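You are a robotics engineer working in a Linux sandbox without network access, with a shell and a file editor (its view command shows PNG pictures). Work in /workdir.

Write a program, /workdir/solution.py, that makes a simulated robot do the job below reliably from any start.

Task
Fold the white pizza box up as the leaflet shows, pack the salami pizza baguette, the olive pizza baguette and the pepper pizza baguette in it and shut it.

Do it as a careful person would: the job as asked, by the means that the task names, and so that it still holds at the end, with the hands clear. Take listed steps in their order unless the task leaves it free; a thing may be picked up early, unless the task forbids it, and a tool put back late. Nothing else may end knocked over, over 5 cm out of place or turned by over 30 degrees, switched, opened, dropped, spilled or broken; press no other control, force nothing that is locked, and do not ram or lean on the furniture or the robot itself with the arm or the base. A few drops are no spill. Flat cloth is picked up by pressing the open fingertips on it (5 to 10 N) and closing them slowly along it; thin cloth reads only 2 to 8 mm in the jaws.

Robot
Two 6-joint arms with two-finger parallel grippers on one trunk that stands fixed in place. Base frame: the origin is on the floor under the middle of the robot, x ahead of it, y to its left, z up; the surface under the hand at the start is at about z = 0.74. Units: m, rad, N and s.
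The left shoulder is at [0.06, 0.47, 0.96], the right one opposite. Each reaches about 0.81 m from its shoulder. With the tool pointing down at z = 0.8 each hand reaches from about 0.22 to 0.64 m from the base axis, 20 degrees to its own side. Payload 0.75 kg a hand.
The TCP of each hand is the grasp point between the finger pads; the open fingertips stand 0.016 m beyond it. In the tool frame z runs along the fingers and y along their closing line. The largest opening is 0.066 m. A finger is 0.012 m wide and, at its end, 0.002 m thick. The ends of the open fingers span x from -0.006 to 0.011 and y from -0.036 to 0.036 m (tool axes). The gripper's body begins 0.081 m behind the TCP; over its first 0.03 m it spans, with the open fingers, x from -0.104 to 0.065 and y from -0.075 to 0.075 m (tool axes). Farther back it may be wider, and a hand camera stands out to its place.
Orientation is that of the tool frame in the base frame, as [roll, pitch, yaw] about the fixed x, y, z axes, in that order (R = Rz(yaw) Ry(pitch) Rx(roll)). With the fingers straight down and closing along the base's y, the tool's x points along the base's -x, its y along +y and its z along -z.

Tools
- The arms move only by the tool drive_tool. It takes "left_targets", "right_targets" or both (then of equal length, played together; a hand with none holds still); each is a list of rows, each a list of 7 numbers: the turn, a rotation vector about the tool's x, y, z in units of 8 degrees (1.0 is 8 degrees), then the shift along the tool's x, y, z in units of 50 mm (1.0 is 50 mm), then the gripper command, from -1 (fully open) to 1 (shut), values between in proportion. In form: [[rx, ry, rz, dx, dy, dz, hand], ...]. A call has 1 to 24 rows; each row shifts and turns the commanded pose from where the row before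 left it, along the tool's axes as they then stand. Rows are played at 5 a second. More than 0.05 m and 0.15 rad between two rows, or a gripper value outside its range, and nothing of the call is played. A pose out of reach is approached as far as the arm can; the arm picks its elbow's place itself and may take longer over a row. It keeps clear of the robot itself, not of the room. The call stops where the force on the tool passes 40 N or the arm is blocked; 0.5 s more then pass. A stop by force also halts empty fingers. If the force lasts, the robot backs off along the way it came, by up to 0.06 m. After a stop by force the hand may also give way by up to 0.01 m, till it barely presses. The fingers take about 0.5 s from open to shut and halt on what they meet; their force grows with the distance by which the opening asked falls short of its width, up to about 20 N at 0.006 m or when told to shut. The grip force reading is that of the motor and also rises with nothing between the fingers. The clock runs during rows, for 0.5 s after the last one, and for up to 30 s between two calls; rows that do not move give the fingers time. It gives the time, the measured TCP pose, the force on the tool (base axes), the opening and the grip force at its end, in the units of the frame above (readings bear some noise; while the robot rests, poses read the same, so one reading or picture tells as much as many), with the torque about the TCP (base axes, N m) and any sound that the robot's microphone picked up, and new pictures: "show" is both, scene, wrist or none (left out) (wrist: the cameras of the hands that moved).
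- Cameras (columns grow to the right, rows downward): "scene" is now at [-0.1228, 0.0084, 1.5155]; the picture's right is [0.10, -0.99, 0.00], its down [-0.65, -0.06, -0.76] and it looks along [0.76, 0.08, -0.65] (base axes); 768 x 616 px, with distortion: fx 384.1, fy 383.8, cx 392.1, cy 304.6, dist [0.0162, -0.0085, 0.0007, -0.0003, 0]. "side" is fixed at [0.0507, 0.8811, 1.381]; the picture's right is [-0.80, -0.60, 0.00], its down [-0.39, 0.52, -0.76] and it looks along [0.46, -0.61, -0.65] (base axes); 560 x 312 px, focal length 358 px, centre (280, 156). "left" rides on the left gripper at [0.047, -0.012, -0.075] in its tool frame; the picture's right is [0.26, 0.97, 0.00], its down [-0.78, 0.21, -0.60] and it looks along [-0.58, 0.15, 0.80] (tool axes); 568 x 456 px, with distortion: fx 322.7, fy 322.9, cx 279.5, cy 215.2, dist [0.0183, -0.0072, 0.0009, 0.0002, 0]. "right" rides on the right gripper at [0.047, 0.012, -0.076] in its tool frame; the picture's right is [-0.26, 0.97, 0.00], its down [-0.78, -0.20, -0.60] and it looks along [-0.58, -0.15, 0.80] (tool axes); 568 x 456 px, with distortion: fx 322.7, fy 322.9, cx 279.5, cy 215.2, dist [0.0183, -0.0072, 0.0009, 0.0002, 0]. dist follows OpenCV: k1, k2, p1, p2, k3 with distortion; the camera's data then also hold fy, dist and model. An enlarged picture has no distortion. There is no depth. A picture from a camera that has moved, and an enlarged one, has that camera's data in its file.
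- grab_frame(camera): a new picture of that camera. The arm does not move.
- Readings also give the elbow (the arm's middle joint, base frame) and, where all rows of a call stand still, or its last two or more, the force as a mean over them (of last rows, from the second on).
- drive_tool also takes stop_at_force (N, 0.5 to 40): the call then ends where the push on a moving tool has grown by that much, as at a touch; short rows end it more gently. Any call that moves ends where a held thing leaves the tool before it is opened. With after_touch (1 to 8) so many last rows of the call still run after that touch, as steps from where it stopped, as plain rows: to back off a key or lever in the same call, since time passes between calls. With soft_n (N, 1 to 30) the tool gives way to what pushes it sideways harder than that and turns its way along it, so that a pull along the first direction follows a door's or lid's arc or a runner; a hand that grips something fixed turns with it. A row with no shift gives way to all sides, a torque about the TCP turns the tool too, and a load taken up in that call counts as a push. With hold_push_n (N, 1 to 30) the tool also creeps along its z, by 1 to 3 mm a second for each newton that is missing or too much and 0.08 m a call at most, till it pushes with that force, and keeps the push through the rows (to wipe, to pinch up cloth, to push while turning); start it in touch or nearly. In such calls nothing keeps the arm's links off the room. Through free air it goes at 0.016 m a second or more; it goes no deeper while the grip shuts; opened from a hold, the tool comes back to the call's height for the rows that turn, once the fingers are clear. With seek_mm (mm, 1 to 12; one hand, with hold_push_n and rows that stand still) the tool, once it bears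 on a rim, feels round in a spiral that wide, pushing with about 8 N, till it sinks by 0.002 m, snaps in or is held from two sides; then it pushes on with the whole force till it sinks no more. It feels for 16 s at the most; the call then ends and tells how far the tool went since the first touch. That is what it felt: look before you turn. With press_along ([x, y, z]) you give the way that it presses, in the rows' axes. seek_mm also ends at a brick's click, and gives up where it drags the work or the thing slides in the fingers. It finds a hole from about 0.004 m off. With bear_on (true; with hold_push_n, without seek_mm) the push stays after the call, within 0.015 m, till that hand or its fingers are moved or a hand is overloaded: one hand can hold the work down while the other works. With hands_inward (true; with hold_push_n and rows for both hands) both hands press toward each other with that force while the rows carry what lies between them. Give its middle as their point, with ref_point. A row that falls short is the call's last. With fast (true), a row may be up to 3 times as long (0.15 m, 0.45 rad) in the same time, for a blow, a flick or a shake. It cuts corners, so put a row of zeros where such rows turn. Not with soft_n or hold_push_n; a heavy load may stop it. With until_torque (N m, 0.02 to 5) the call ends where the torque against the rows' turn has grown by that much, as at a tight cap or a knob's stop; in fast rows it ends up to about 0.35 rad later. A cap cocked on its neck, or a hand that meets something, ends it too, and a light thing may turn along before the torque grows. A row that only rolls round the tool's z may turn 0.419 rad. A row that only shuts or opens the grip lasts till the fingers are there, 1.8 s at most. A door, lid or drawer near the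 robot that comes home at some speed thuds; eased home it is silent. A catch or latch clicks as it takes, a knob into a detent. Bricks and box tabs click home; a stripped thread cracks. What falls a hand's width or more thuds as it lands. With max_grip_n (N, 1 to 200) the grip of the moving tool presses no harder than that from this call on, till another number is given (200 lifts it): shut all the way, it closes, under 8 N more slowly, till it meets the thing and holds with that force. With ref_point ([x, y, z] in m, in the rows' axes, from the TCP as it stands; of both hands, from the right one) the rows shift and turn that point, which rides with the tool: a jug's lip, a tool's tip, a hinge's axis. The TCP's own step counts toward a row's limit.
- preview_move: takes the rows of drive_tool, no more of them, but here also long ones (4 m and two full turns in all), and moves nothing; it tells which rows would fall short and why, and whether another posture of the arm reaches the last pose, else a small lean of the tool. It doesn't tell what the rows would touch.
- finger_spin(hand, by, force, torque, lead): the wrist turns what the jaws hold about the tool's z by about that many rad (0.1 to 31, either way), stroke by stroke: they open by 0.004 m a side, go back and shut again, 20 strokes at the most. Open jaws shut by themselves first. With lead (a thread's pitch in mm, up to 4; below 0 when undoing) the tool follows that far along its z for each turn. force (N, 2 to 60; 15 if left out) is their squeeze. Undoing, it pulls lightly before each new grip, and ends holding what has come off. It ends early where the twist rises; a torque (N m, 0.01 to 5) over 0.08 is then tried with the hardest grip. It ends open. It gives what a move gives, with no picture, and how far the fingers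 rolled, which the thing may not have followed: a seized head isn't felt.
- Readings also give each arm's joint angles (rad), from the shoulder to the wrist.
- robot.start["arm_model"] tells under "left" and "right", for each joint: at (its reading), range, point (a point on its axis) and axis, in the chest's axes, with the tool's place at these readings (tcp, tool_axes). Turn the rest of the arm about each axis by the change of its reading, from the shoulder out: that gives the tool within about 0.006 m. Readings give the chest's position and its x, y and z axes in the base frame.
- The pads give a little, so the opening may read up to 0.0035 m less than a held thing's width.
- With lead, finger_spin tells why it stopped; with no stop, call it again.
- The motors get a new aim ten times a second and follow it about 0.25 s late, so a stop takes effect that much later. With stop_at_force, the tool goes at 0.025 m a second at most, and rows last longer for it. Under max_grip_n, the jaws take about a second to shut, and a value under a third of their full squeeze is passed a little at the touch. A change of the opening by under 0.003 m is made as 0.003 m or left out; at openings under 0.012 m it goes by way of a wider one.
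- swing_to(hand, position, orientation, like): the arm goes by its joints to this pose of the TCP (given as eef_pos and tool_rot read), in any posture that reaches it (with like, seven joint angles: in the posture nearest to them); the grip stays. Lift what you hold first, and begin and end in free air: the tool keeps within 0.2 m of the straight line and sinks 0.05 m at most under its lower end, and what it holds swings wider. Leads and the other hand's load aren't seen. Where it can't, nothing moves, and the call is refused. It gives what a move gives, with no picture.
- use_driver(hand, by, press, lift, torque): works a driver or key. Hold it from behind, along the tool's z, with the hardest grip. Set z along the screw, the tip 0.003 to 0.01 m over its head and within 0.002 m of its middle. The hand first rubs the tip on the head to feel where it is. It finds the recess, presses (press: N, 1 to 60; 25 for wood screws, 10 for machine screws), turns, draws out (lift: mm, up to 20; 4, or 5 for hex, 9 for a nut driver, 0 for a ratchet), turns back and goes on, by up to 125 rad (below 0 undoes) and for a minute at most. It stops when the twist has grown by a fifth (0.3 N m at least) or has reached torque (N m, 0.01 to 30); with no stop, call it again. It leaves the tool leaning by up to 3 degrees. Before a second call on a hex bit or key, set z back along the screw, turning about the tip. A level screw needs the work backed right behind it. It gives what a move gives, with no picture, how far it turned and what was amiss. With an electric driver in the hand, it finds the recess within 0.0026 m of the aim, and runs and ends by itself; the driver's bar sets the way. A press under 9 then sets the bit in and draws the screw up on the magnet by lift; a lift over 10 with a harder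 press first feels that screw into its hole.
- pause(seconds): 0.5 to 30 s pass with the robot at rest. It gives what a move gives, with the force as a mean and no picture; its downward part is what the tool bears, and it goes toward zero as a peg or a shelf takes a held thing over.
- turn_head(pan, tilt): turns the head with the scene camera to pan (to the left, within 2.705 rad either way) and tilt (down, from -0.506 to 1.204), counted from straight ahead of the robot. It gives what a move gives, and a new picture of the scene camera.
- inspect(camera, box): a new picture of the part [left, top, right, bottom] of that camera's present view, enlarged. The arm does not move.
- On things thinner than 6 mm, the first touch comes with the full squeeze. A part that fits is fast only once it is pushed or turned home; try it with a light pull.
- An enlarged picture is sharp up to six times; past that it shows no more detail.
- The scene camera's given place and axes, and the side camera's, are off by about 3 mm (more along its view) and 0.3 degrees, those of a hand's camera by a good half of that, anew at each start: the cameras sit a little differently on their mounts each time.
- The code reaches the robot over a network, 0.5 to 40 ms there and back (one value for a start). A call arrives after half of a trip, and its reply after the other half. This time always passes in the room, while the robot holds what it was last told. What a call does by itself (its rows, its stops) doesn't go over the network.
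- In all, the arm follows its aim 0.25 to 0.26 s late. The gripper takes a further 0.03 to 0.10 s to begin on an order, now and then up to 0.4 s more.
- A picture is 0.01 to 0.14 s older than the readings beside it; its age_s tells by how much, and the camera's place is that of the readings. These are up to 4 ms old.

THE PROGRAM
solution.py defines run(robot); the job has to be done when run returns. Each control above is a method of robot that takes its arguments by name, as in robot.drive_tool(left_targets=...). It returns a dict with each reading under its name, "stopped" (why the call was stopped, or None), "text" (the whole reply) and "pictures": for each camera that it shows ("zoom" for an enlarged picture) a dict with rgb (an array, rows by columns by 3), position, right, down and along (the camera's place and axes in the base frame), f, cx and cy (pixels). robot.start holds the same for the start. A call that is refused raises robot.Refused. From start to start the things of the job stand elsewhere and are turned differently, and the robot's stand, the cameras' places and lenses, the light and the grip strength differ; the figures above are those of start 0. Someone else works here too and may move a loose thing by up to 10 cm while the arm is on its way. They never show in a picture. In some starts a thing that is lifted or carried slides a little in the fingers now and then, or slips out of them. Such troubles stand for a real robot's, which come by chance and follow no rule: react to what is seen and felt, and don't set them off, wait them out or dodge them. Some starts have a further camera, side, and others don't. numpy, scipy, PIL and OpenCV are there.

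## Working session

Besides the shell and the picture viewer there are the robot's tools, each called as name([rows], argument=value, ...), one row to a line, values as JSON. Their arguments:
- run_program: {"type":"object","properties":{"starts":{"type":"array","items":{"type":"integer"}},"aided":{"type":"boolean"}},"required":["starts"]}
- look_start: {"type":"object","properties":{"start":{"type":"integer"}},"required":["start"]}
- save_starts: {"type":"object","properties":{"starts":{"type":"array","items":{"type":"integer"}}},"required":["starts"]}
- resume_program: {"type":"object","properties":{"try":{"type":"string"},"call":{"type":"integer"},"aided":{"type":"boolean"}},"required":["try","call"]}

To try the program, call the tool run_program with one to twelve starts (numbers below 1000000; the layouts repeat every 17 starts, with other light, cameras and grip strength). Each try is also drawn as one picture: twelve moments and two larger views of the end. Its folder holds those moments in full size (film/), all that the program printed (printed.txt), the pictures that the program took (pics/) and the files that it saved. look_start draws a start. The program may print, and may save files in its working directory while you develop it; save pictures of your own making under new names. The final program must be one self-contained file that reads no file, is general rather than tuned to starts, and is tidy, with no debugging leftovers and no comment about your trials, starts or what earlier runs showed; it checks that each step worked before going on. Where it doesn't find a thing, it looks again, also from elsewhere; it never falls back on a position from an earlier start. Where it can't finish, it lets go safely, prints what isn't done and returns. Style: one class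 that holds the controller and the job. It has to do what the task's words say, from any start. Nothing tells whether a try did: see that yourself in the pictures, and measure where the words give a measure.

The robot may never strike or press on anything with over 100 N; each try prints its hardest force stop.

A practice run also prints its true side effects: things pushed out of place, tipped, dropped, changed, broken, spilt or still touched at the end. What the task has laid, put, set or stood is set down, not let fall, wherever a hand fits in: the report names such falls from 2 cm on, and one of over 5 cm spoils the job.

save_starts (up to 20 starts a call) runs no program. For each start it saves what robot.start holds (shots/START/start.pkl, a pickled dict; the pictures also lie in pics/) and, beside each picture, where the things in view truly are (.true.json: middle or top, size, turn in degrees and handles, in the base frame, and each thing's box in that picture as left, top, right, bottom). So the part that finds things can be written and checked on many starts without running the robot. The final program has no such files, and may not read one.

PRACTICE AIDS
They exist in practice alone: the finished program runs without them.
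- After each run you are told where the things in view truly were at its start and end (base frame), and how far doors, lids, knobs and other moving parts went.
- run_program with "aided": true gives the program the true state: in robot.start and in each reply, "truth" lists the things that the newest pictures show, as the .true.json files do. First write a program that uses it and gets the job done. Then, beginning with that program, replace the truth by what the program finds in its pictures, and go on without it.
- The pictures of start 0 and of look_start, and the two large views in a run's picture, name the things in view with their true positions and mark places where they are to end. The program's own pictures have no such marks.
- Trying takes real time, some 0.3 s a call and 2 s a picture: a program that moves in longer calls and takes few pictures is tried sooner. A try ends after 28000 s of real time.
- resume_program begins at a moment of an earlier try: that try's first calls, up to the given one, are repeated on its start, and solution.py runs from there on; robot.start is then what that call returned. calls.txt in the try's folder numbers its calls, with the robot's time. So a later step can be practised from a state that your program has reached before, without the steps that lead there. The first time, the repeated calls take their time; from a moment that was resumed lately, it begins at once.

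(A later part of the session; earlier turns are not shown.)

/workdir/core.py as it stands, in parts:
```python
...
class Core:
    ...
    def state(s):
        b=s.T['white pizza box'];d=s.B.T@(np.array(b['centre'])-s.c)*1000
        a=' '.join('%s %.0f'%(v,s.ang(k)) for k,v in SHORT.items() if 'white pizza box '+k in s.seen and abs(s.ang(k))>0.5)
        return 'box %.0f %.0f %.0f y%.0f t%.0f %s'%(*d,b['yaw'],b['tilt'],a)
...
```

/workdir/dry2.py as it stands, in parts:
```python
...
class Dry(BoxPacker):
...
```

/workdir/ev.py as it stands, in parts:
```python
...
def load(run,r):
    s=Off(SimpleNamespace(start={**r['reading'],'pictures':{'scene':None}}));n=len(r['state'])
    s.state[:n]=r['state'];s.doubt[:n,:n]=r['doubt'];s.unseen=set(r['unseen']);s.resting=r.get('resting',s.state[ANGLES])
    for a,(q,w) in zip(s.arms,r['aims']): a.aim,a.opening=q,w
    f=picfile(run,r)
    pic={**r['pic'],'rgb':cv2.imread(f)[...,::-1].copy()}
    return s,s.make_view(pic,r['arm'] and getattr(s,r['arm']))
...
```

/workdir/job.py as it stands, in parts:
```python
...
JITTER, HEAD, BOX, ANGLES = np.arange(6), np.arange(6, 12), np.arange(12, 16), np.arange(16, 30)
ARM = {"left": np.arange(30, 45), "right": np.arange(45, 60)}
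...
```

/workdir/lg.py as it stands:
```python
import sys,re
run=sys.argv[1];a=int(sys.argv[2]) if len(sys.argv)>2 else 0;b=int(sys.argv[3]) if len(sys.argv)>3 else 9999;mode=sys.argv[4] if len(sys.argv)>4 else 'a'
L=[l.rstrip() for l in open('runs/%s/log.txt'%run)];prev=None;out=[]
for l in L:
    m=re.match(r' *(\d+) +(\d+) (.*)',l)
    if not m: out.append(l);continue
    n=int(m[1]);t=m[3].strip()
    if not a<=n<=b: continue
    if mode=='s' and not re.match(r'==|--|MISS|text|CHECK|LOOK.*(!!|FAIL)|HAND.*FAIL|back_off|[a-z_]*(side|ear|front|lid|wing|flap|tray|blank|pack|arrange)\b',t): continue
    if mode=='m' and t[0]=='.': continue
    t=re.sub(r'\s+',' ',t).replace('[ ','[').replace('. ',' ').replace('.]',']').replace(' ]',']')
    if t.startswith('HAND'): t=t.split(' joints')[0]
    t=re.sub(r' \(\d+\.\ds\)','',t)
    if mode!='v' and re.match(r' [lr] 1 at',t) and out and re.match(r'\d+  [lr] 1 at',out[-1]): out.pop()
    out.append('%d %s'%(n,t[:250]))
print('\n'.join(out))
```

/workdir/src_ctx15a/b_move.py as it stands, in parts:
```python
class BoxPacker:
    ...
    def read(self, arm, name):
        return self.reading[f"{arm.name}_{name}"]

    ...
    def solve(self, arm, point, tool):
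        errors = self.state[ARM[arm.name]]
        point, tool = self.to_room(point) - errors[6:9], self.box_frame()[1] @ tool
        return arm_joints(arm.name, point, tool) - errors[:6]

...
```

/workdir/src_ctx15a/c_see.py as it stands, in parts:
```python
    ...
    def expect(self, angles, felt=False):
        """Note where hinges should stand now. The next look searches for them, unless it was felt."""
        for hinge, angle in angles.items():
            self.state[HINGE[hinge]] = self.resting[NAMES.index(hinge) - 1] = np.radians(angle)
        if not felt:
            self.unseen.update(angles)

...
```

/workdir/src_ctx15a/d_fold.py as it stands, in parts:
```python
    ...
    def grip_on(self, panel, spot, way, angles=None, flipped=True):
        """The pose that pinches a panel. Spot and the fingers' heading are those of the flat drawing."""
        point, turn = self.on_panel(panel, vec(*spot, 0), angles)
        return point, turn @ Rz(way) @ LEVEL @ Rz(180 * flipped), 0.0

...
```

```bash
cd /workdir && cat > t1.py <<'E'
from dry2 import *
np.set_printoptions(precision=1,suppress=True,linewidth=190)
s=Dry(15)
def go(x,y,yaw,b,l,err=(0,0,0,0,0,0),sl=lambda a:np.clip(a/4,0,28),spot=.3215):
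    s.state[BOX]=(x,y,.74,np.radians(yaw));s.state[ARM['left'][:6]]=np.radians(err)
    s.expect({'back wall':b,'lid':l})
    Q=np.degrees([s.solve(s.left,*s.grip_on('far wing',(.1255,spot),-90-sl(a),{'far wing':a})[:2]) for a in range(0,152,5)])
    Q[:,5]=np.degrees(np.unwrap(np.radians(Q[:,5])))
    return Q
Q=go(.41,.176,.8,35,14);print(Q)
for x,y in((.41,.17),(.422,.158),(.44,.17),(.452,.17),(.41,.1),(.41,.25),(.39,.17)):
  for b,l in((32,11),(35,14),(42,18)):
    Q=go(x,y,0,b,l);print(x,y,b,l,Q.min(0),Q.max(0))
E
python3 t1.py
```

```text
[[ -12.5   32.3   82.2   40.9   79.   -24.8]
 [ -12.2   32.9   80.8   40.3   80.5  -28.9]
 [ -11.8   33.4   79.5   39.5   81.9  -32.9]
 [ -11.3   33.8   78.2   38.6   83.1  -36.9]
 [ -10.8   34.    77.1   37.6   84.2  -40.9]
 [ -10.2   34.2   76.2   36.5   85.   -44.9]
 [  -9.6   34.2   75.5   35.3   85.7  -48.8]
 [  -9.    34.    75.1   34.1   86.1  -52.8]
 [  -8.3   33.6   74.9   32.7   86.3  -56.8]
 [  -7.6   33.1   74.9   31.4   86.2  -60.8]
 [  -6.9   32.4   75.3   29.9   85.8  -64.9]
 [  -6.2   31.6   76.    28.5   85.1  -68.9]
 [  -5.4   30.5   76.9   27.1   84.   -73. ]
 [  -4.7   29.3   78.2   25.6   82.7  -77. ]
 [  -4.    28.    79.7   24.3   81.   -81.1]
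 [  -3.3   26.5   81.5   22.9   79.1  -85.1]
 [  -2.7   24.9   83.6   21.7   76.8  -89.1]
 [  -2.    23.2   85.9   20.6   74.3  -93.1]
 [  -1.5   21.5   88.3   19.6   71.5  -97.1]
 [  -0.9   19.6   91.    18.7   68.4 -101.2]
 [  -0.5   17.7   93.8   18.    65.1 -105.3]
 [  -0.1   15.8   96.8   17.5   61.5 -109.5]
 [   0.2   13.9   99.8   17.3   57.8 -113.9]
 [   0.    12.3  102.8   18.3   54.3 -119.4]
 [  -0.5   10.9  105.5   20.4   51.2 -125.9]
 [  -1.2    9.7  108.1   22.9   48.4 -132.9]
 [  -2.     8.6  110.5   26.    45.8 -140.6]
 [  -2.9    7.8  112.8   29.6   43.6 -148.9]
 [  -4.     7.1  114.9   33.8   41.8 -157.9]
 [  -5.1    6.7  116.8   38.5   40.5 -167.4]
 [  -6.4    6.5  118.4   43.5   39.7 -177.3]]
0.41 0.17 32 11 [ -14.9   10.5   73.6   25.    43.5 -188.3] [ -4.   38.2 118.2  53.4  88.1 -29.7]
0.41 0.17 35 14 [ -11.5    7.1   73.5   17.2   39.7 -176.8] [  1.2  34.9 117.6  43.3  86.7 -24.3]
0.41 0.17 42 18 [  -4.1    3.7   70.6    2.2   37.4 -150.4] [ 11.2  31.4 114.5  30.9  86.6 -12.6]
0.422 0.158 32 11 [ -13.2   12.    70.1   24.7   42.6 -185.8] [ -2.2  40.1 115.9  53.   88.5 -27.7]
0.422 0.158 35 14 [  -9.9    8.9   69.6   16.8   39.1 -174. ] [  2.8  37.  115.1  42.3  87.3 -22.2]
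0.422 0.158 42 18 [  -2.6    6.    66.     1.9   37.6 -147.7] [ 12.5  34.  111.5  30.8  87.9 -10.5]
0.44 0.17 32 11 [ -14.1   15.1   62.1   24.4   44.4 -185. ] [ -3.7  44.3 111.3  51.6  91.9 -25.7]
0.44 0.17 35 14 [ -10.8   11.9   61.9   16.8   41.  -174.2] [  1.1  41.3 110.7  41.6  90.8 -20.8]
0.44 0.17 42 18 [  -3.8    8.8   58.6    2.3   39.2 -150.2] [ 10.5  38.2 107.7  30.4  91.4 -10.2]
0.452 0.17 32 11 [ -13.8   16.9   56.7   24.1   44.9 -183.6] [ -3.6  47.1 108.4  50.8  93.8 -24. ]
0.452 0.17 35 14 [ -10.6   13.8   56.5   16.6   41.7 -173.1] [  1.1  44.2 107.8  40.8  92.8 -19.2]
0.452 0.17 42 18 [  -3.7   10.8   52.9    2.4   40.  -150. ] [ 10.2  41.4 104.9  30.3  93.7  -9.1]
0.41 0.1 32 11 [  -6.8    9.6   76.6   24.4   35.9 -180.5] [  5.8  36.2 119.5  54.8  82.5 -26.2]
0.41 0.1 35 14 [  -3.3    7.2   74.7   15.4   33.3 -164.7] [ 10.9  33.8 117.4  43.1  82.1 -19.4]
0.41 0.1 42 18 [   4.3    6.    68.1   -0.1   35.6 -133.9] [ 20.5  32.5 111.4  31.5  84.8  -5.5]
0.41 0.25 32 11 [ -23.5   13.8   65.4   24.1   52.  -194.4] [-14.7  43.1 112.8  50.   96.  -32.3]
0.41 0.25 35 14 [ -20.4    9.7   67.3   18.    47.8 -186.9] [ -9.9  38.8 113.8  43.4  93.4 -28.5]
0.41 0.25 42 18 [ -13.4    3.9   68.7    4.4   42.  -167.5] [  0.1  32.9 114.2  29.4  90.6 -19.6]
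0.39 0.17 32 11 [ -15.5    7.4   80.4   25.4   43.1 -190.3] [ -4.2  34.7 122.5  54.5  86.  -32.1]
0.39 0.17 35 14 [ -12.     3.9   80.2   17.5   39.1 -178.4] [  1.2  31.2 121.9  44.3  84.4 -26.4]
0.39 0.17 42 18 [  -4.2    0.3   77.5    2.1   36.5 -150.4] [ 11.8  27.3 118.8  31.2  84.  -14. ]
```

```bash
cd /workdir && grep -n -B14 "MISS" runs/077_start78/log.txt | cut -c1-200 | head -40; echo ------; grep -n -B14 "MISS" runs/077_start80/log.txt | cut -c1-200 | head -40; echo -----; grep -n -i -B6 -A3 "force" runs/077_start77/log.txt | grep -v "hold_push" | cut -c1-220 | head -40
```

```text
283- 252   688       . r 30 at [ -71.2 -234.1   75.4] off [-1.2 -0.6 -0.6] 0.2° w 0.0/0 F [ -4. -10.   2.] 
284- 253   688     LOOK ok 0.94 (0.2s) box [414. 342.] -0.8 err [-2.3  1.9] 0.0 |NS 84/85 FS 86/? NB 86/84 FB 85/84 NF 90/92 FF 90/91 
285- 254   688     HAND right ok 0.96 (1.3s) tip moved [ 0.7 -0.1 -0.2] joints [-1.   0.1  0.5  2.7  0.6 -2.7] base [ 1.2 -1.7  2.1]
286- 255   690       . r 1 at [ -71.3 -235.3   74.1] off [-1.3 -1.8 -1.9] 0.3° w 0.0/0 F [ 7. 11. -3.] 
287- 256   692       . r 5 at [ -71.8 -230.9   33.4] off [-1.8  2.6 -0.6] 0.4° w 0.0/0 F [-5. -9.  3.] 
288- 257   692       . r 1 at [ -70.5 -230.9   33. ] off [-0.5  2.6 -1. ] 0.3° w 0.0/0 F [ 5. 10. -5.] 
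289- 258   693       . r 1 at [ -70.7 -235.    30.9] off [-0.7 -1.5 -3.1] 0.3° w 0.0/0 F [ 6. 12. -5.] 
290- 259   694       . r 1 at [ -70.8 -235.2   31.2] off [-0.8 -1.7 -2.8] 0.6° w 0.0/0 F [-0. -0. -5.] 
291- 260   696      . l 7 at [-101.8   36.8   84.4] off [-1.5  1.7 -2.5] 0.4° w 1.8/0 F [ 0. -2. -7.] 
292- 261   698      . r 8 at [ -68.7 -204.8    5.8] off [ 1.3 -3.3 -2.2] 0.4° w 0.0/0 F [ -8. -15.   6.] 
293- 262   700      . l 7 at [-101.4   35.6   26.2] off [1.1 0.6 1.5] 1.0° w 2.7/0 F [-8.  0. 12.] 
294- 262   700    carry [402. 240.]
295- 262   700       . l 22 at [-101.4   35.6   26.2] off [1.1 0.6 1.5] 1.0° w 2.7/0 F [-8.  0. 12.] 
296- 262   700       . r 22 at [ -68.5 -204.3    5.8] off [ 1.5 -2.8 -2.2] 0.3° w 0.0/0 F [ -5. -12.   4.] 
297: 262   700  MISS the right arm doesn't reach < play < play < carry < raise_front < raise_front < lock_front
------
122- 112   278     HAND left ok 1.00 (1.3s) tip moved [-0.2  0.1  0. ] joints [ 0.3 -0.2  0.5  0.   2.4  2.4] base [12.6 -1.6  1. ]
123- 113   280       . l 1 at [118.2  38.4  64.8] off [ 0.2 -1.6 -1.2] 0.2° w 0.0/0 F [-15.  11.   1.] 
124- 114   282       . l 5 at [117.7  39.5   8.7] off [-0.3 -0.5 -2.3] 0.3° w 0.0/0 F [ 3. -2.  2.] 
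125- 115   283       . l 1 at [116.5  41.3   5.2] off [-1.5  1.3 -5.8] 0.4° w 0.0/0 F [10. -8. -4.] 
126- 116   284       . l 1 at [118.2  40.9  10.3] off [ 0.2  0.9 -0.7] 0.3° w 0.0/0 F [-2.  1. -5.] 
127- 116   284    press_down left 12
128- 117   284       . l 1 at [120.   39.3   7.5] off [ 2.  -0.7 -1.5] 0.3° w 0.0/0 F [-4.  2.  3.] 
129- 118   287       . l 10 at [122.5  37.7   3.1] off [ 4.5 -2.3 -5.9] 1.1° w 0.0/0 F [ 0. -1. 16.] hold_push_n bear_on
130- 120   294      . r 31 at [ -83.5 -127.4  115.3] off [-1.9  0.6 -0.8] 0.7° w 1.8/0 F [1. 1. 3.] 
131- 122   296      . l 3 at [147.6  40.5  61.4] off [-0.5 -0.  -2.1] 0.1° w 0.0/0 F [-16.   9.   1.] 
132- 123   299      . r 11 at [-101.3 -121.    41.2] off [ 6.1  7.  21.7] 2.9° w 1.8/0 F [-2. -7. 22.] 
133- 123   299    let_go right
134- 124   300       text: None ["right hand out of reach, approached as far as the arm can: row 1 (row 1: the arm can't take that pose from this posture; short by 0.0 m and 0.07 rad)"]
135- 124   300       . r 3 at [-101.3 -120.8   41.3] off [0. 0. 0.] 0.0° w 25.8/26 F [ 0.  0. -0.] max_grip_n
136: 124   300   MISS the arm was stopped: out of reach < play < play < set_jaws < let_go < tip_blank
-----
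75-  75   165      . l 1 at [-129.8   25.4   72.2] off [ 0.2 -0.3 -0.8] 0.3° w 60.2/60 F [ 4. -4. -4.] 
76-  76   167      . l 6 at [-130.1   26.1    9.6] off [-0.1  0.4  1.6] 0.3° w 60.2/60 F [ 1. -2.  4.] 
77-  77   168      . l 1 at [-129.8   25.7    6.7] off [ 0.2  0.1 -1.3] 0.3° w 60.2/60 F [-4.  6.  3.] 
78-  77   168   press_down left 10
79-  78   169      . l 1 at [-129.7   25.6    5.1] off [ 0.3 -0.  -0.9] 0.3° w 60.2/60 F [-4.  5.  4.] 
81:  80   173     text: stopped in row 8 (left hand): the force on the tool passed its limit at 40 N (the readings are from after the stop); the commanded pose is now the measured one ['stopped in row 8 (left hand): the 
83-  80   173   roll_wall near 0.0256 0
84-  81   175      text: stopped in row 6 (left hand): the held thing left the tool; the commanded pose is now the measured one ['stopped in row 6 (left hand): the held thing left the tool; the commanded pose is now the 
```

```bash
cd /workdir && sed -n '60,100p' runs/077_start77/log.txt | cut -c1-260; sed -n '98,140p' runs/077_start80/log.txt | cut -c1-200 | grep -v "^ *[0-9]* *[0-9]* *\. l"; sed -n '297,330p' runs/077_start78/log.txt | cut -c1-200 | grep -v " \. "
```

```text
  59   106      . l 1 at [-128.8   29.1   -1. ] off [ 0.4  0.8 -0.3] 0.3° w 60.2/60 F [ 0. -0.  4.] 
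  60   109      . l 10 at [-128.7   29.    -3.5] off [ 0.5  0.8 -2.8] 0.2° w 60.2/60 F [-2.  3.  8.] hold_push_n
  61   120     . l 6 at [-126.5   28.4   -2.9] off [-1.1  0.2 -5. ] 0.3° w 53.4/44 F [-2.  0. 11.] hold_push_n max_grip_n
  61   120   roll_wall near 0.0282 -13
  62   126      . l 24 at [-121.5   28.3   20.8] off [-2.3  0.1 -5.7] 0.7° w 43.5/44 F [-6.  5. 15.] hold_push_n
  63   129      . l 10 at [-121.5   28.4   20.9] off [-2.3  0.1 -5.6] 0.8° w 43.5/44 F [-3.  2.  8.] hold_push_n bear_on
  66   151      . l 4 at [-124.5   27.6   22.9] off [-0.7 -0.7 -7.3] 0.2° w 65.9/66 F [ 8. -4. -4.] max_grip_n
  68   153      . l 5 at [-126.3   26.7   68. ] off [ 0.4 -1.5  0. ] 0.3° w 65.9/66 F [ 6. -6. -2.] 
  69   158      . l 21 at [-43.2 404.8 312.8] off [ 0.6 -0.8  2.9] 0.3° w 65.9/66 F [ 2.  1. -6.] 
  71   158    LOOK ok 0.99 (0.4s) box [447. 224.] 13.0 err [3.7 2.2] -0.0 |NS 32/? 
  71   158  raise_side near
  71   158   approach left [-130.   26.    8.] [-130.   26.   73.]
  72   163      . l 21 at [-129.1   26.1   73.3] off [0.9 0.4 0.3] 0.3° w 60.2/60 F [1. 0. 3.] 
  73   163    LOOK ok 0.99 (0.2s) box [447. 224.] 13.0 err [3.7 2.1] 0.2 |NS 32/32 
  74   163    HAND left ok 0.99 (1.2s) tip moved [-0.2 -0.6 -0.1] joints [ 0.4  0.1 -0.  -1.6 -2.  -0.3] base [-3.4 -0.2  0. ]
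  75   165      . l 1 at [-129.8   25.4   72.2] off [ 0.2 -0.3 -0.8] 0.3° w 60.2/60 F [ 4. -4. -4.] 
  76   167      . l 6 at [-130.1   26.1    9.6] off [-0.1  0.4  1.6] 0.3° w 60.2/60 F [ 1. -2.  4.] 
  77   168      . l 1 at [-129.8   25.7    6.7] off [ 0.2  0.1 -1.3] 0.3° w 60.2/60 F [-4.  6.  3.] 
  77   168   press_down left 10
  78   169      . l 1 at [-129.7   25.6    5.1] off [ 0.3 -0.  -0.9] 0.3° w 60.2/60 F [-4.  5.  4.] 
  79   171      . l 10 at [-128.3   23.3    3.1] off [ 1.7 -2.3 -2.9] 0.6° w 59.8/60 F [-4.  5. 12.] hold_push_n
  80   173     text: stopped in row 8 (left hand): the force on the tool passed its limit at 40 N (the readings are from after the stop); the commanded pose is now the measured one ['stopped in row 8 (left hand): the force on the tool passed its limit at 40 N 
  80   173     . l 14 at [-117.3   19.6    4.5] off [0. 0. 0.] 0.0° w 28.8/13 F [1. 0. 4.] hold_push_n max_grip_n
  80   173   roll_wall near 0.0256 0
  81   175      text: stopped in row 6 (left hand): the held thing left the tool; the commanded pose is now the measured one ['stopped in row 6 (left hand): the held thing left the tool; the commanded pose is now the measured one']
  82   178      . l 13 at [-110.4   24.1    9.6] off [-0.  -1.5 -8.4] 1.9° w 13.8/13 F [-4.  2. 10.] hold_push_n press_along
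  82   178      . l 19 at [-110.4   24.1    9.6] off [-0.  -1.5 -8.4] 1.9° w 13.8/13 F [-4.  2. 10.] hold_push_n
  83   181      . l 10 at [-110.3   24.1    9.5] off [ 0.1 -1.6 -8.5] 1.8° w 13.4/13 F [-5.  4.  9.] hold_push_n bear_on
  86   203      . l 4 at [-118.8   19.5   18. ] off [-6.  -6.1 -6.5] 1.3° w 64.6/66 F [ 2. -7.  9.] max_grip_n
  88   205      . l 5 at [-113.2   25.1   67.8] off [ 1.2 -0.5 -0.2] 0.3° w 65.9/66 F [ 7. -6. -3.] 
  89   210      . l 21 at [-44.7 406.7 311.1] off [0.4 0.8 1.1] 0.3° w 65.9/66 F [ 0.  1. -5.] 
  91   210    LOOK ok 0.98 (0.4s) box [462. 225.] 13.3 err [3.7 2.6] 0.3 |NS 45/? 
  91   210  raise_side near
  91   210   approach left [-130.   25.    8.] [-130.   25.   73.]
  92   215      . l 21 at [-130.1   24.9   74.3] off [-0.1 -0.4  1.3] 0.5° w 60.2/60 F [ 1. -1.  3.] 
  93   215    LOOK ok 0.98 (0.2s) box [461. 225.] 13.3 err [3.6 2.4] 0.1 |NS 45/66!! 
  94   215    HAND left ok 0.73 (1.4s) tip moved [-0.2  0.1  0. ] joints [ 0.4  0.1 -0.  -1.6 -2.  -0.2] base [-3.5 -0.1 -0. ]
  95   218      . l 1 at [-131.2   24.8   73.3] off [-1.2 -0.5  0.3] 0.5° w 60.2/60 F [ 0. -0.  4.] 
  96   220      . l 6 at [-131.3   24.2    8.6] off [-1.3 -1.1  0.6] 0.3° w 60.2/60 F [0. 0. 4.] 
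  97   220      . l 1 at [-131.2   24.     7.6] off [-1.2 -1.3 -0.4] 0.4° w 60.2/60 F [ 1. -2.  4.] 
  98   221      . l 1 at [-128.6   24.7    8.5] off [ 1.4 -0.6  0.5] 0.2° w 60.2/60 F [-6.  5.  3.] 
  94   246    let_go left
  99   255    LOOK ok 0.99 (0.2s) box [402.  80.] 0.4 err [ 1.  -2.2] 0.4 |NS 84/? 
 100   256  CHECKPOINT 2 call 100
 100   256  == 2 raise the far side wall
 100   256  raise_side far
 100   256   restore_blank
 100   256   -- -1 lift the far wall off the table
 100   256   tip_blank
 100   256    restore_blank
 100   256    take right [-107. -128.   19.] 0.04
 100   256     approach right [-107. -128.   19.]
 103   266        . r 41 at [-108.2 -171.6   51.9] off [ 0.9 -0.2 -1.4] 0.3° w 41.1/40 F [-1. -2.  2.] 
 104   266      LOOK ok 0.99 (0.2s) box [402.  80.] 0.4 err [ 1.4 -2.6] 0.1 |NS 84/85 
 105   266      HAND right FAIL 0.70 (1.3s) tip moved [0. 0. 0.] joints [ 0.3 -0.   0.1 -4.  -0.9  3.2] base [-8.6  1.3  0.7]
 106   269        . r 1 at [-108.6 -171.9   51. ] off [ 0.5 -0.5 -2.3] 0.4° w 41.1/40 F [ 0. -0.  2.] 
 107   270        . r 5 at [-106.5 -128.4   20.5] off [ 0.9 -0.4  1. ] 0.3° w 41.1/40 F [-4. -7.  5.] 
 107   270     pinch right
 108   272        . r 5 at [-105.9 -127.7   20. ] off [1.5 0.3 0.5] 0.3° w 1.8/0 F [-5. -6.  4.] 
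 108   272    approach left [118.  40.  11.]
 111   278     LOOK ok 0.99 (0.2s) box [407.  82.] 1.0 err [ 1.  -2.5] 0.2 |NS 86/87 
 112   278     HAND left ok 1.00 (1.3s) tip moved [-0.2  0.1  0. ] joints [ 0.3 -0.2  0.5  0.   2.4  2.4] base [12.6 -1.6  1. ]
 116   284    press_down left 12
 120   294      . r 31 at [ -83.5 -127.4  115.3] off [-1.9  0.6 -0.8] 0.7° w 1.8/0 F [1. 1. 3.] 
 123   299      . r 11 at [-101.3 -121.    41.2] off [ 6.1  7.  21.7] 2.9° w 1.8/0 F [-2. -7. 22.] 
 123   299    let_go right
 124   300       text: None ["right hand out of reach, approached as far as the arm can: row 1 (row 1: the arm can't take that pose from this posture; short by 0.0 m and 0.07 rad)"]
 124   300       . r 3 at [-101.3 -120.8   41.3] off [0. 0. 0.] 0.0° w 25.8/26 F [ 0.  0. -0.] max_grip_n
 124   300   MISS the arm was stopped: out of reach < play < play < set_jaws < let_go < tip_blank
 124   300   back_off
 129   305      . r 3 at [-101.7 -121.3   39.7] off [-0.  -0.1 -0.1] 0.2° w 43.8/44 F [ 0. -0. -0.] max_grip_n
 262   700  MISS the right arm doesn't reach < play < play < carry < raise_front < raise_front < lock_front
 262   700  back_off
 269   718   find_box
 271   719    LOOK ok 0.89 (5.1s) box [418. 352.] -1.6 err [-1.7  2.1] 0.2 |NS 82/84 FS 87/? NB 88/84 FB 86/84 NF 89/? FF 89/? IW 3/? 
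 272   719    LOOK ok 0.89 (0.2s) box [418. 352.] -1.6 err [-2.   1.8] 0.2 |NS 83/84 FS 87/? NB 87/84 FB 85/84 NF 90/? FF 90/? IW 3/? 
 272   719  lock_front
 272   719   raise_front
 272   719    restore_blank
 272   719     fetch_box [402. 330.]
 272   719      take left [-109.   35.   27.] 0.028
 272   719       approach left [-109.   35.   27.]
 274   728        LOOK ok 0.89 (0.2s) box [418. 352.] -1.6 err [-2.  2.] 0.3 |NS 84/84 FS 87/86 NB 87/84 FB 85/84 NF 90/92 FF 90/91 IW 3/? 
 275   728        HAND left FAIL 0.68 (1.1s) tip moved [0. 0. 0.] joints [ 1.2  0.2 -0.4 -4.4 -2.  -1.2] base [-10.8  -2.7  -1.3]
 280   734       pinch left
 281   736      carry [402. 330.]
 282   738      let_go left
 286   744      LOOK ok 0.95 (0.2s) box [402. 330.] 0.6 err [-3.9  1.5] 0.1 |NS 85/84 FS 84/? NB 84/84 FB 84/84 NF 91/? FF 90/? 
```

```bash
cd /workdir && cat > t2.py <<'E'
import re,glob
for f in sorted(glob.glob('runs/07[0-9]_*/log.txt')):
    L=open(f).read().split('\n');out=[]
    for i,l in enumerate(L):
        m=re.search(r' raise_side (\w+)',l)
        if m: side=m[1];key='NS' if side=='near' else 'FS'
        m=re.search(r'(roll_wall|crease_wall) (\w+) \S+ ?(\S*)',l)
        if m:
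            a=[re.search(key+r' (-?\d+)/(\S+)',x) for x in L[max(0,i-16):i]];a=[x for x in a if x]
            stop=any('40 N' in x or 'passed its limit' in x for x in L[i-3:i])
            out.append('%s:%s%s%s'%(m[2][0],'%s/%s'%(a[-1][1],a[-1][2]) if a else '0',m[1][0],'!' if stop else ''))
    if out: print(f[5:-8],' '.join(out))
E
python3 t2.py; python3 lg.py 077_start80 105 125 a | cut -c1-200 | head -40
```

```text
075_start62 n:0r n:33/33c f:19/20r f:33/38c
075_start63 n:0r n:33/33c f:18/21r f:32/38c
075_start64 n:0r n:32/33c f:18/20r f:40/40c
075_start65 n:0r n:33/32c f:18/20r f:36/39c
075_start66 n:0r n:32/32c f:17/19r f:32/39!!c
075_start67 n:0r n:25/26r n:46/46c f:18/20r f:33/39c
075_start68 n:0r n:29/28c f:19/21r f:39/40c
075_start69 n:0r n:32/33c f:19/20r f:40/40c n:69/84!!c
075_start70 n:0r n:32/32c f:18/20r f:33/39c
075_start71 n:0r n:5/5r n:33/34c f:17/20r f:35/40c
075_start72 n:0r n:32/32c f:19/20r f:32/33c
075_start73 n:0r n:31/32c f:18/20r f:37/39c
077_start74 n:0r n:33/32c f:18/21r f:38/40c
077_start75 n:0r n:31/31c f:19/20r f:38/37c n:77/83c
077_start76 n:0r n:32/32c f:17/19r f:38/39c
077_start77 n:0r n:32/32r! n:45/66!!c f:17/20r f:41/40c
077_start78 n:0r n:32/32c f:19/21r f:37/39c
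077_start79 n:0r n:33/32c f:18/20r f:39/39c
077_start80 n:0r n:33/32c f:17/19r f:32/39c
077_start81 n:0r n:33/33c f:18/20r f:40/39c
077_start82 n:0r n:32/32c f:17/20r f:33/39c
077_start83 n:0r n:31/32c f:19/20r f:40/39c
077_start84 n:0r n:32/32c f:19/20r f:39/39c
077_start85 n:0r n:32/32c f:19/21r f:38/39c
105 HAND right FAIL 0.70 tip moved [0 0 0]
106  r 1 at [-108.6 -171.9 51] off [0.5 -0.5 -2.3] 0.4° w 41.1/40 F [0 -0 2]
107  r 5 at [-106.5 -128.4 20.5] off [0.9 -0.4 1] 0.3° w 41.1/40 F [-4 -7 5]
107 pinch right
108  r 5 at [-105.9 -127.7 20] off [1.5 0.3 0.5] 0.3° w 1.8/0 F [-5 -6 4]
108 approach left [118 40 11]
110  l 26 at [119 38.2 63.8] off [1 -1.8 -2.2] 0.3° w 0.0/0 F [-14 10 0]
111 LOOK ok 0.99 box [407 82] 1.0 err [1 -2.5] 0.2 |NS 86/87
112 HAND left ok 1.00 tip moved [-0.2 0.1 0]
113  l 1 at [118.2 38.4 64.8] off [0.2 -1.6 -1.2] 0.2° w 0.0/0 F [-15 11 1]
114  l 5 at [117.7 39.5 8.7] off [-0.3 -0.5 -2.3] 0.3° w 0.0/0 F [3 -2 2]
116  l 1 at [118.2 40.9 10.3] off [0.2 0.9 -0.7] 0.3° w 0.0/0 F [-2 1 -5]
116 press_down left 12
117  l 1 at [120 39.3 7.5] off [2 -0.7 -1.5] 0.3° w 0.0/0 F [-4 2 3]
118  l 10 at [122.5 37.7 3.1] off [4.5 -2.3 -5.9] 1.1° w 0.0/0 F [0 -1 16] hold_push_n bear_on
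120  r 31 at [-83.5 -127.4 115.3] off [-1.9 0.6 -0.8] 0.7° w 1.8/0 F [1 1 3]
122  l 3 at [147.6 40.5 61.4] off [-0.5 -0 -2.1] 0.1° w 0.0/0 F [-16 9 1]
123  r 11 at [-101.3 -121 41.2] off [6.1 7 21.7] 2.9° w 1.8/0 F [-2 -7 22]
123 let_go right
124 text: None ["right hand out of reach, approached as far as the arm can: row 1 (row 1: the arm can't take that pose from this posture; short by 0.0 m and 0.07 rad)"]
124  r 3 at [-101.3 -120.8 41.3] off [0 0 0] 0.0° w 25.8/26 F [0 0 -0] max_grip_n
124 MISS the arm was stopped: out of reach < play < play < set_jaws < let_go < tip_blank
124 back_off
```

```bash
cd /workdir && cat > t3.py <<'E'
import pickle,numpy as np,sys
np.set_printoptions(precision=1,suppress=True,linewidth=190)
R=pickle.load(open('runs/077_start80/rec.pkl','rb'))
print(type(R),len(R))
r=R[0] if isinstance(R,list) else R
print(r.keys() if isinstance(r,dict) else type(r))
E
python3 t3.py; sed -n '105,128p' runs/077_start80/calls.txt | cut -c1-200; ls runs/077_start80 runs/077_start80/film; sed -n '140,150p' runs/077_start80/log.txt | cut -c1-200
```

```text
<class 'list'> 503
dict_keys(['kind', 'n', 'arm', 'aim', 'sent', 'way', 'q', 'by', 'adrift', 'z'])
105 266.7 s grab_frame
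106 268.7 s drive_tool
107 270.2 s drive_tool
108 272.0 s drive_tool
109 277.3 s drive_tool
110 278.2 s drive_tool
111 278.2 s inspect
112 278.5 s grab_frame
113 280.5 s drive_tool
114 282.0 s drive_tool
115 282.8 s drive_tool
116 283.5 s drive_tool
117 284.2 s drive_tool
118 286.7 s drive_tool
119 292.0 s drive_tool
120 293.9 s drive_tool
121 294.7 s swing_to
122 296.0 s drive_tool
123 298.7 s drive_tool
124 300.0 s drive_tool
125 300.8 s swing_to
126 301.9 s drive_tool
127 303.6 s drive_tool
128 304.3 s swing_to
runs/077_start80:
calls.txt
ck_1068.6_0.3116_0.1079.pkl
ck_1153.7_0.3113_0.1074.pkl
ck_1238.8_0.3092_0.1077.pkl
ck_1317.9_0.3104_0.1077.pkl
ck_1331.1_0.3111_-0.6032.pkl
ck_1404.2_0.3119_-0.6043.pkl
ck_1443.9_0.3118_-0.6052.pkl
ck_1501.4_0.3118_-0.6051.pkl
ck_1502.4_0.3118_-0.6051.pkl
ck_255.9_0.3118_-0.6015.pkl
ck_495.4_0.3105_-0.6052.pkl
ck_496.4_0.3103_-0.6052.pkl
ck_66.0_0.3080_-0.6029.pkl
ck_795.1_0.3080_-0.6048.pkl
ck_886.7_0.3098_-0.0042.pkl
ck_982.7_0.3093_-0.6043.pkl
film
film.png
log.txt
pics
printed.txt
rec.pkl
solution.py

runs/077_start80/film:
00_0s.png
01_34s.png
02_91s.png
03_145s.png
04_256s.png
05_339s.png
06_539s.png
07_763s.png
08_951s.png
09_1120s.png
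10_1387s.png
11_1606s.png
 129   305      . r 3 at [-101.7 -121.3   39.7] off [-0.  -0.1 -0.1] 0.2° w 43.8/44 F [ 0. -0. -0.] max_grip_n
 130   307      . r 6 at [-104.1 -176.8   77.4] off [ 0.6  1.4 -2.9] 0.3° w 43.8/44 F [ 5.  5. -6.] 
 132   314      . l 28 at [-85.1 511.6 311.7] off [-0.4 -2.4  2.1] 0.1° w 30.0/30 F [7. 3. 3.] 
 134   321      . r 32 at [-120.4 -695.2  312. ] off [ 0.4 -0.1  1.2] 0.3° w 43.8/44 F [ 1.  0. -6.] 
 134   321    find_box
 136   322     LOOK ok 0.92 (5.2s) box [422.  86.] -0.4 err [ 2.5 -2.2] 0.6 |NS 81/? FS 17/? NW 4/0 
 137   322     LOOK ok 0.93 (0.2s) box [421.  86.] -0.4 err [ 1.6 -2.3] 0.6 |NS 84/? FS 17/? NW 3/0 
 137   322   approach left [130.  60.   8.] [130.  60.  73.]
 139   335      . l 27 at [130.7  60.1  74.2] off [0.7 0.1 1.2] 0.5° w 59.4/60 F [-14.  10.   1.] 
 140   335    LOOK ok 0.93 (0.2s) box [421.  86.] -0.5 err [ 1.4 -2.5] 0.1 |NS 84/85 FS 17/19 NW 3/? 
 141   335    HAND left ok 1.00 (1.2s) tip moved [ 0.1  0.5 -0.2] joints [ 0.2 -0.1  0.5  0.   2.4  2.4] base [12.3 -1.6  1.1]
```

```bash
cd /workdir && cat wrap.py
```

```text
"""dev wrapper round job.py: logs against the truth, checkpoints for resume_program"""
import json,glob,pickle,traceback,time,os
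from job import *
import job,boxm
np.set_printoptions(precision=1,suppress=True,linewidth=190)
CFG=json.load(open('/workdir/dev.json'))
TN=lambda h:'white pizza box '+h.replace('near wing','left lid wing').replace('far wing','right lid wing').replace('near','left').replace('far','right').replace('flap','lid flap')
SH=dict(zip(HINGE,'NS FS NB FB NF FF FW WT IW BW LID NW FWi FL'.split()))
TRACE='''drag survey drag_blank raise_side roll_wall tip_blank crease_wall lower_lid take restore_blank fold_back_ear fold_front_ear fold_ears raise_front lock_front hold_box release_box raise_lid
fold_wing fold_flap arrange make_room fetch_box drag_tray grasp_baguette pack shut_lid push_lid back_off approach pinch carry crease let_go press_down park regain find_box'''.split()
def short(a):
    if isinstance(a,SimpleNamespace): return getattr(a,'name','view')
    if isinstance(a,(str,int)): return str(a)
    if isinstance(a,float): return '%.3g'%a
    if isinstance(a,tuple) and len(a)==3 and isinstance(a[0],np.ndarray): return str((a[0]*1000).round())
    if isinstance(a,(tuple,np.ndarray)) and len(a) in(2,3) and np.isscalar(a[0]): return str((np.array(a)*1000).round())
    return ''
class Dev(BoxPacker):
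    def __init__(s,robot):
        s.f=open('log.txt','w');s.n=0;s.T={};s.depth=0;s.rec=[];s.first=0;s.adepth=0
        super().__init__(robot);s.see(robot.start) if 0 else s.note(robot.start)
    def log(s,*a): print('%4d %5.0f'%(s.n,s.reading['time_s']),' '*s.depth,*a,file=s.f,flush=True)
    def note(s,r):
        if r.get('truth'):
            s.now={t['name']:t for t in r['truth']};s.T.update(s.now)
    def call(s,control,**k):
        s.n+=1
        try: r=super().call(control,**k)
        except RuntimeError: s.n-=CFG.get('refused_uncounted',0);raise
        s.note(r)
        extra=[l for l in r['text'].split('\n') if l and not l.startswith(('left_','right_','time_s','chest','head pan','left joints','right joints','stops so'))]
        if control in('drive_tool','swing_to') and (extra or r.get('stopped')): s.log('  text:',r.get('stopped'),str(extra)[:300])
        return r
    def play(s,arms,courses,*a,**k):
        try: return super().play(arms,courses,*a,**k)
        finally:
            for arm in arms:
                p,R,_=s.hand(arm,s.joints(arm));P,Q,w=s.hand(arm)
                s.rec.append(dict(kind='lag',n=s.n,arm=arm.name,aim=arm.aim.copy(),sent=arm.sent.copy(),way=arm.way.copy(),q=s.joints(arm),by=[f.name for f in traceback.extract_stack()][-8:-1],adrift=arm.adrift,z=p[2]))
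                s.log('  .',arm.name[0],'%d'%len(courses[0]),'at',(p*1000).round(1),'off',((p-P)*1000).round(1),'%.1f°'%np.degrees(np.linalg.norm(rotvec(R.T@Q))),'w %.1f/%.0f'%(s.width(arm)*1000,w*1000),'F',np.array(s.read(arm,'contact_force')).round(),' '.join(x for x in k if x!='may_stop'))
            if CFG.get('film') and any(f.name in CFG['film'] for f in traceback.extract_stack()) and traceback.extract_stack()[-2].name!='travel':
                s.call('inspect',camera='scene',box=s.dbox());s.log('   film',s.truth_line())
    def dbox(s):
        sc=s.scene;cam=np.array(sc['position']),np.array([sc['right'],sc['down'],sc['along']]).T
        px=project(sc,cam,s.card_points());return np.clip([px.min(0)-25,px.max(0)+25],0,(768,616)).astype(int).ravel().tolist()
    def true_state(s):
        if 'white pizza box' not in getattr(s,'now',{}): return None
        c,B=boxm.true_box(s.now);return np.r_[c,np.radians(heading(B[:,0]))],{h:s.now[TN(h)]['now'] for h in HINGE if TN(h) in s.now}
    def truth_line(s):
        t=s.true_state()
        if not t: return ''
        return 'true box %s %.1f '%((t[0][:2]*1000).round(),np.degrees(t[0][3]))+' '.join('%s%.*f'%(SH[h],int(SH[h] in('FW','WT','IW')),a) for h,a in t[1].items() if abs(a)>2)
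    def refine(s,*a):
        r=super().refine(*a);s.share=r[2];return r
    def keep(s,kind,view,*args):
        s.rec.append(dict(kind=kind,n=s.n,thumb=view.picture['rgb'][::40,::40].copy(),pic={k:v for k,v in view.picture.items() if k!='rgb'},arm=view.arm and view.arm.name,reading={k:v for k,v in s.reading.items() if k not in('pictures','truth')},state=s.state.copy(),doubt=s.doubt.copy(),unseen=set(s.unseen),resting=s.resting.copy(),args=args,truth=s.true_state(),things=getattr(s,'now',None),aims=[(a.aim.copy(),a.opening) for a in s.arms]))
    def fit_box(s,view,*a):
        if s.T:
            for h in sorted(s.unseen) if len(s.unseen)<9 else []:
                if TN(h) not in s.now:
                    now=s.now;sc=s.scene;cam=np.array(sc['position']),np.array([sc['right'],sc['down'],sc['along']]).T
                    px=project(sc,cam,s.card_points()[CARD_PANEL==NAMES.index(h)].mean(0));s.call('inspect',camera='scene',box=np.clip([px-28,px+28],0,(768,616)).astype(int).ravel().tolist());s.now={**now,**s.now}
        s.keep('box',view,*a);t0=time.process_time();before=s.state[BOX].copy();ok=super().fit_box(view,*a);t=s.true_state();A=s.angles();bad=False
        line='LOOK %s %.2f (%.1fs) box %s %.1f'%('ok' if ok else 'FAIL',s.share,time.process_time()-t0,(s.state[BOX[:2]]*1000).round(),np.degrees(s.state[BOX[3]]))
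        if t:
            e=s.state[BOX]-t[0];line+=' err %s %.1f |'%((e[:2]*1000).round(1),np.degrees(e[3]))
            line+=' '.join('%s %.0f/%s%s'%(SH[h],A[h],'%.0f'%t[1][h] if h in t[1] else '?','!!' if abs(A[h]-t[1].get(h,A[h]))>7 else '') for h in HINGE if abs(A[h])>3 or abs(t[1].get(h,0))>3)
            if CFG.get('oracle') and (ok or a[0]>0.03):
                for h,v in t[1].items():
                    if abs(A[h]-v)>7: s.state[HINGE[h]]=s.resting[HINGE[h]-ANGLES[0]]=np.radians(v)
                if np.hypot(*e[:2])>0.006 or abs(e[3])>0.03: s.state[BOX]=t[0];line+=' BOX!!'
                ok=True
        else: line+=' |'+' '.join('%s %.0f'%(SH[h],A[h]) for h in HINGE if abs(A[h])>3)
        s.log(line,'unseen %s'%[SH[h] for h in s.unseen] if s.unseen else '');return ok
    def fit_hand(s,view):
        s.keep('hand',view);t0=time.process_time();q=s.joints(view.arm);p=s.hand(view.arm,q)[0];ok=super().fit_hand(view)
        s.log('HAND %s %s %.2f (%.1fs) tip moved %s'%(view.arm.name,'ok' if ok else 'FAIL',s.share,time.process_time()-t0,((s.hand(view.arm,q)[0]-p)*1000).round(1)),'joints',np.degrees(s.state[ARM[view.arm.name][:6]]).round(1),'base',(s.state[ARM[view.arm.name][6:9]]*1000).round(1));return ok
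    def make_view(s,*a): s.view=super().make_view(*a);return s.view
    def measure_table(s,view): s.keep('table',view);super().measure_table(view);s.log('TABLE edge %.3f free %s'%(s.edge,np.round(s.free,3).tolist()))
    def find_food(s):
        food=super().find_food();s.keep('food',s.view,s.free,s.tray);out=[]
        for k,v in [*food.items(),('tray',s.tray)]:
            t=getattr(s,'now',{}).get('baking tray' if k=='tray' else k+' pizza baguette')
            if v: out.append('%s %s %.0f'%(k,(v[0][:2]*1000).round(),v[1])+(' err %s %.0f'%(((v[0][:2]-t['centre'][:2])*1000).round(),(v[1]-t['yaw']+45)%90-45) if t else ''))
        s.log('FOOD',' | '.join(out));return food
    def sight_baguette(s,view,p,y,*a):
        s.keep('sight',view,p,y);r=super().sight_baguette(view,p,y,*a);s.log('SIGHT moved',((r[0]-p)*1000).round(1),r[1]-y);return r
    def attempt(s,aim,done,step):
        names=[p[0] for p in s.plan()];top=s.adepth==0;k=names.index(aim) if top else -1
        if top and k<s.first: return
        if top and k>CFG.get('until',99): raise SystemExit
        if top and k>s.first: s.checkpoint(k)
        s.adepth+=1;s.log('==' if top else '--',k,aim)
        def logged():
            try: step()
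            except RuntimeError as e: s.log('MISS',e,'<',' < '.join(f.name for f in traceback.extract_tb(e.__traceback__)[::-1] if f.name not in('traced','logged','<lambda>')));raise
        try: super().attempt(aim,done,logged)
        finally: s.adepth-=1
    def back_off(s):
        s.misses=getattr(s,'misses',0)+1
        if s.misses>CFG.get('misses',99):
            s.call('inspect',camera='scene',box=s.dbox());s.log('   film',s.truth_line());raise SystemExit
        super().back_off()
    def checkpoint(s,k):
        s.call('pause',seconds=0.5);r=s.reading
        d={n:v for n,v in s.__dict__.items() if n not in('robot','f','reading','rec','view','misses')};d['first']=k
        pickle.dump(d,open('ck_%.1f_%.4f_%.4f.pkl'%(r['time_s'],r['left_eef_pos'][0],r['right_eef_pos'][1]),'wb'));s.log('CHECKPOINT',k,'call',s.n)
    def raise_front(s):
        if s.__dict__.pop('raised',0): return
        super().raise_front();s.raised=1;s.checkpoint(5);del s.raised
    def resume(s):
        r=s.reading;key=lambda f:(lambda t,a,b:abs(t-r['time_s'])/3+abs(a-r['left_eef_pos'][0])*300+abs(b-r['right_eef_pos'][1])*300)(*map(float,f.split('ck_')[1][:-4].split('_')))
        f=min(glob.glob('/workdir/runs/*/ck_*.pkl'),key=key);s.__dict__.update(pickle.load(open(f,'rb')));s.log('resume',f,key(f))
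def tracer(name):
    def traced(s,*a,**k):
        s.log(name,*[x for x in map(short,a) if x]);s.depth+=1
        try: return getattr(base,name)(s,*a,**k)
        finally: s.depth-=1
    return traced
base=Dev
Dev=type('Dev',(base,),{n:tracer(n) for n in TRACE if hasattr(base,n) and n not in('regain','park')})
if CFG.get('exp'): exec(open('/workdir/'+CFG['exp']).read())
def run(robot):
    if robot.start['time_s']>0.5: robot.start.setdefault('pictures',{}).setdefault('scene',None)
    s=Dev(robot)
    try:
        if robot.start['time_s']>0.5: s.resume()
        s.run()
    except SystemExit: print('dev stop at call',s.n)
    except Exception: s.log(traceback.format_exc());print('CRASH',traceback.format_exc()[-300:])
    pickle.dump(s.rec,open('rec.pkl','wb'))
```

```bash
cd /workdir && cat > t3.py <<'E'
import pickle,numpy as np,sys,glob
np.set_printoptions(precision=1,suppress=True,linewidth=190)
for f in sorted(glob.glob('runs/07[57]_*/rec.pkl')):
    R=pickle.load(open(f,'rb'))
    R=[r for r in R if r['kind']=='lag' and r['arm']=='right' and 'tip_blank' in r['by'] and 'travel' not in r['by'] and 'arrive' not in r['by']]
    if '80' in f[-12:]:
        for r in R: print('   ',r['n'],np.degrees(r['aim']),np.degrees(r['q']),'%.1f'%(r['z']*1000))
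    print(f[5:-8],np.degrees(R[1]['aim']),np.degrees(R[2]['aim']),np.degrees(R[3]['aim']-R[3]['q']),'%.1f'%(R[3]['z']*1000))
E
python3 t3.py
```

```text
075_start62 [  60.9   45.4   96.1  116.4   21.9 -139.7] [ 56.1  35.9  90.5  75.2  28.3 -92.7] [ 0.  -0.1  0.2  1.1  0.4 -0.8] 18.5
075_start63 [  47.3   36.2  119.8  125.2   37.  -161.4] [  41.7   24.5  112.4   88.1   39.5 -117.9] [-0.1  0.2  0.2  0.4  0.2 -0.3] 20.9
075_start64 [  60.6   54.7   75.    86.7   21.3 -106. ] [ 56.3  47.9  67.   57.8  34.5 -70.2] [-0.  -0.2  0.3  0.  -0.2  0.1] 18.5
075_start65 [  57.    43.8  100.   116.1   26.9 -139.2] [ 52.   34.5  93.3  77.   33.5 -94. ] [ 0.2 -0.1  0.1  0.4  0.2  0.1] 18.4
075_start66 [  61.8   53.3   78.4   91.6   22.3 -114.8] [ 57.4  45.9  71.3  59.7  34.3 -76.2] [ 0.1 -0.   0.3  1.8  0.1 -2.3] 19.5
075_start67 [  59.1   44.4   98.6  118.8   22.9 -142.4] [ 54.4  34.6  93.1  78.7  28.6 -96.2] [ 0.1 -0.   0.   0.5 -0.1 -0.1] 19.0
075_start68 [  59.2   50.9   83.9   92.6   24.3 -119.1] [ 54.6  43.9  75.5  60.3  36.  -80. ] [ 0.  -0.1 -0.  -0.1  0.   0.3] 18.3
075_start69 [  65.1   56.3   71.4   82.2   15.9 -103.4] [ 60.8  49.4  64.3  54.5  29.7 -69. ] [-0.1 -0.3  0.5  0.6  0.1 -0.6] 18.8
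075_start70 [  60.4   49.2   86.9  103.4   21.  -117.8] [ 55.8  41.1  80.3  68.1  31.2 -76. ] [ 0.1 -0.3  0.6  1.2  0.1 -1. ] 19.1
075_start71 [  57.8   45.4   96.8  112.8   27.  -141.3] [ 53.   36.2  90.4  75.   34.1 -97.2] [ 0.2  0.  -0.   1.4  0.3 -1.1] 17.9
075_start72 [  61.9   47.7   91.4  106.2   20.9 -131.3] [ 57.4  38.8  85.6  68.8  29.  -87.4] [ 0.1  0.1 -0.   0.3  0.1  0.2] 19.9
075_start73 [  59.8   44.9   96.5  115.9   22.7 -140.7] [ 54.6  36.1  89.6  75.3  30.4 -94.4] [ 0.2 -0.  -0.1 -0.5  0.   0.6] 19.2
077_start74 [  59.5   46.    94.7  111.1   22.7 -134.4] [ 54.8  37.1  88.2  73.9  30.6 -90.8] [ 0.1 -0.1  0.1  0.3  0.1 -0.2] 18.9
077_start75 [  61.4   56.    71.8   84.8   18.1 -101.3] [ 57.4  49.1  64.6  58.8  31.4 -68. ] [ 0.1  0.1 -0.1 -0.5 -0.   0.4] 20.4
077_start76 [  60.5   45.    97.7  112.5   23.  -142.8] [ 56.2  35.1  92.5  73.9  28.7 -97.7] [-0.  -0.1  0.2  0.5  0.  -0.7] 18.6
077_start77 [  62.2   46.2   95.1  113.9   19.1 -139.7] [ 58.   36.1  91.   73.8  24.9 -93.2] [-0.  -0.3  0.1 -0.   0.1 -0.1] 16.8
077_start78 [ 66.7  62.5  57.8  59.9  18.9 -76.1] [ 62.1  58.   47.   43.7  36.3 -52.6] [ 0.1  0.1  0.3  1.1 -0.7 -1.1] 20.9
077_start79 [  60.5   46.2   94.4  113.1   21.8 -136.8] [ 55.6  37.2  88.2  73.3  29.3 -90.9] [-0.1 -0.2  0.4  0.2  0.5  0.1] 18.9
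    106 [  41.    27.3  128.   116.1   39.4 -157.7] [  41.    27.6  127.9  116.1   39.1 -157.9] 51.0
    108 [  46.2   36.2  119.9  122.9   37.7 -160.3] [  46.    36.3  119.7  122.8   37.9 -160.4] 20.0
    120 [  40.8   24.8  111.8   86.6   41.  -117.3] [  40.8   25.1  111.6   86.2   41.5 -117.2] 115.3
    123 [  45.4   36.7  118.5  120.3   37.8 -158.5] [  45.1   34.6  118.2  120.    39.  -158. ] 41.2
    124 [  45.2   34.6  118.3  120.5   39.  -158.4] [  45.2   34.6  118.3  120.5   39.  -158.4] 41.3
077_start80 [  46.2   36.2  119.9  122.9   37.7 -160.3] [  40.8   24.8  111.8   86.6   41.  -117.3] [ 0.3  2.1  0.3  0.3 -1.2 -0.5] 41.2
077_start81 [  60.2   54.8   75.4   86.8   22.2 -106.4] [ 56.2  48.1  67.1  58.6  35.  -70.8] [ 0.  -0.1  0.2  0.6 -0.2 -0.8] 18.6
077_start82 [  56.6   43.8  100.1  115.3   27.6 -138. ] [ 51.7  34.2  94.1  78.   34.  -94.4] [-0.1  0.   0.   0.3  0.6 -0.2] 18.6
077_start83 [  62.3   53.7   77.7   89.9   22.7 -113.1] [ 58.3  46.   71.3  60.1  34.4 -76.3] [ 0.1  0.1  0.2  1.5 -0.  -1.1] 20.0
077_start84 [  59.8   44.2   99.2  119.6   22.6 -142.2] [ 54.9  34.5  93.5  79.1  28.4 -95.7] [-0.  -0.2  0.4 -0.1  0.1  0.3] 18.9
077_start85 [  60.2   50.6   84.5   94.6   23.8 -120.5] [ 55.7  42.7  77.6  61.7  34.6 -80.9] [ 0.3  0.4 -0.6  0.1 -0.4  0.2] 20.1
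```

```bash
cd /workdir && python3 - <<'E'
import cv2,numpy as np
a=[cv2.imread('runs/077_start80/film/%s.png'%n) for n in('04_256s','05_339s')]
print(a[0].shape)
cv2.imwrite('v.png',np.hstack(a))
E
ls runs/077_start80/pics | sed -n '60,110p' | grep png | tr '\n' ' '
```

```text
(400, 640, 3)
131_zoom.png 132_right.png 139_zoom.png 140_left.png 166_scene.png 167_zoom.png 168_zoom.png 171_zoom.png 172_left.png 190_zoom.png 191_zoom.png 194_zoom.png 195_left.png 227_zoom.png 232_zoom.png 233_right.png 240_zoom.png 241_left.png 254_zoom.png 258_zoom.png 259_left.png 272_zoom.png 275_zoom.png 276_left.png 289_zoom.png 292_zoom.png 
```

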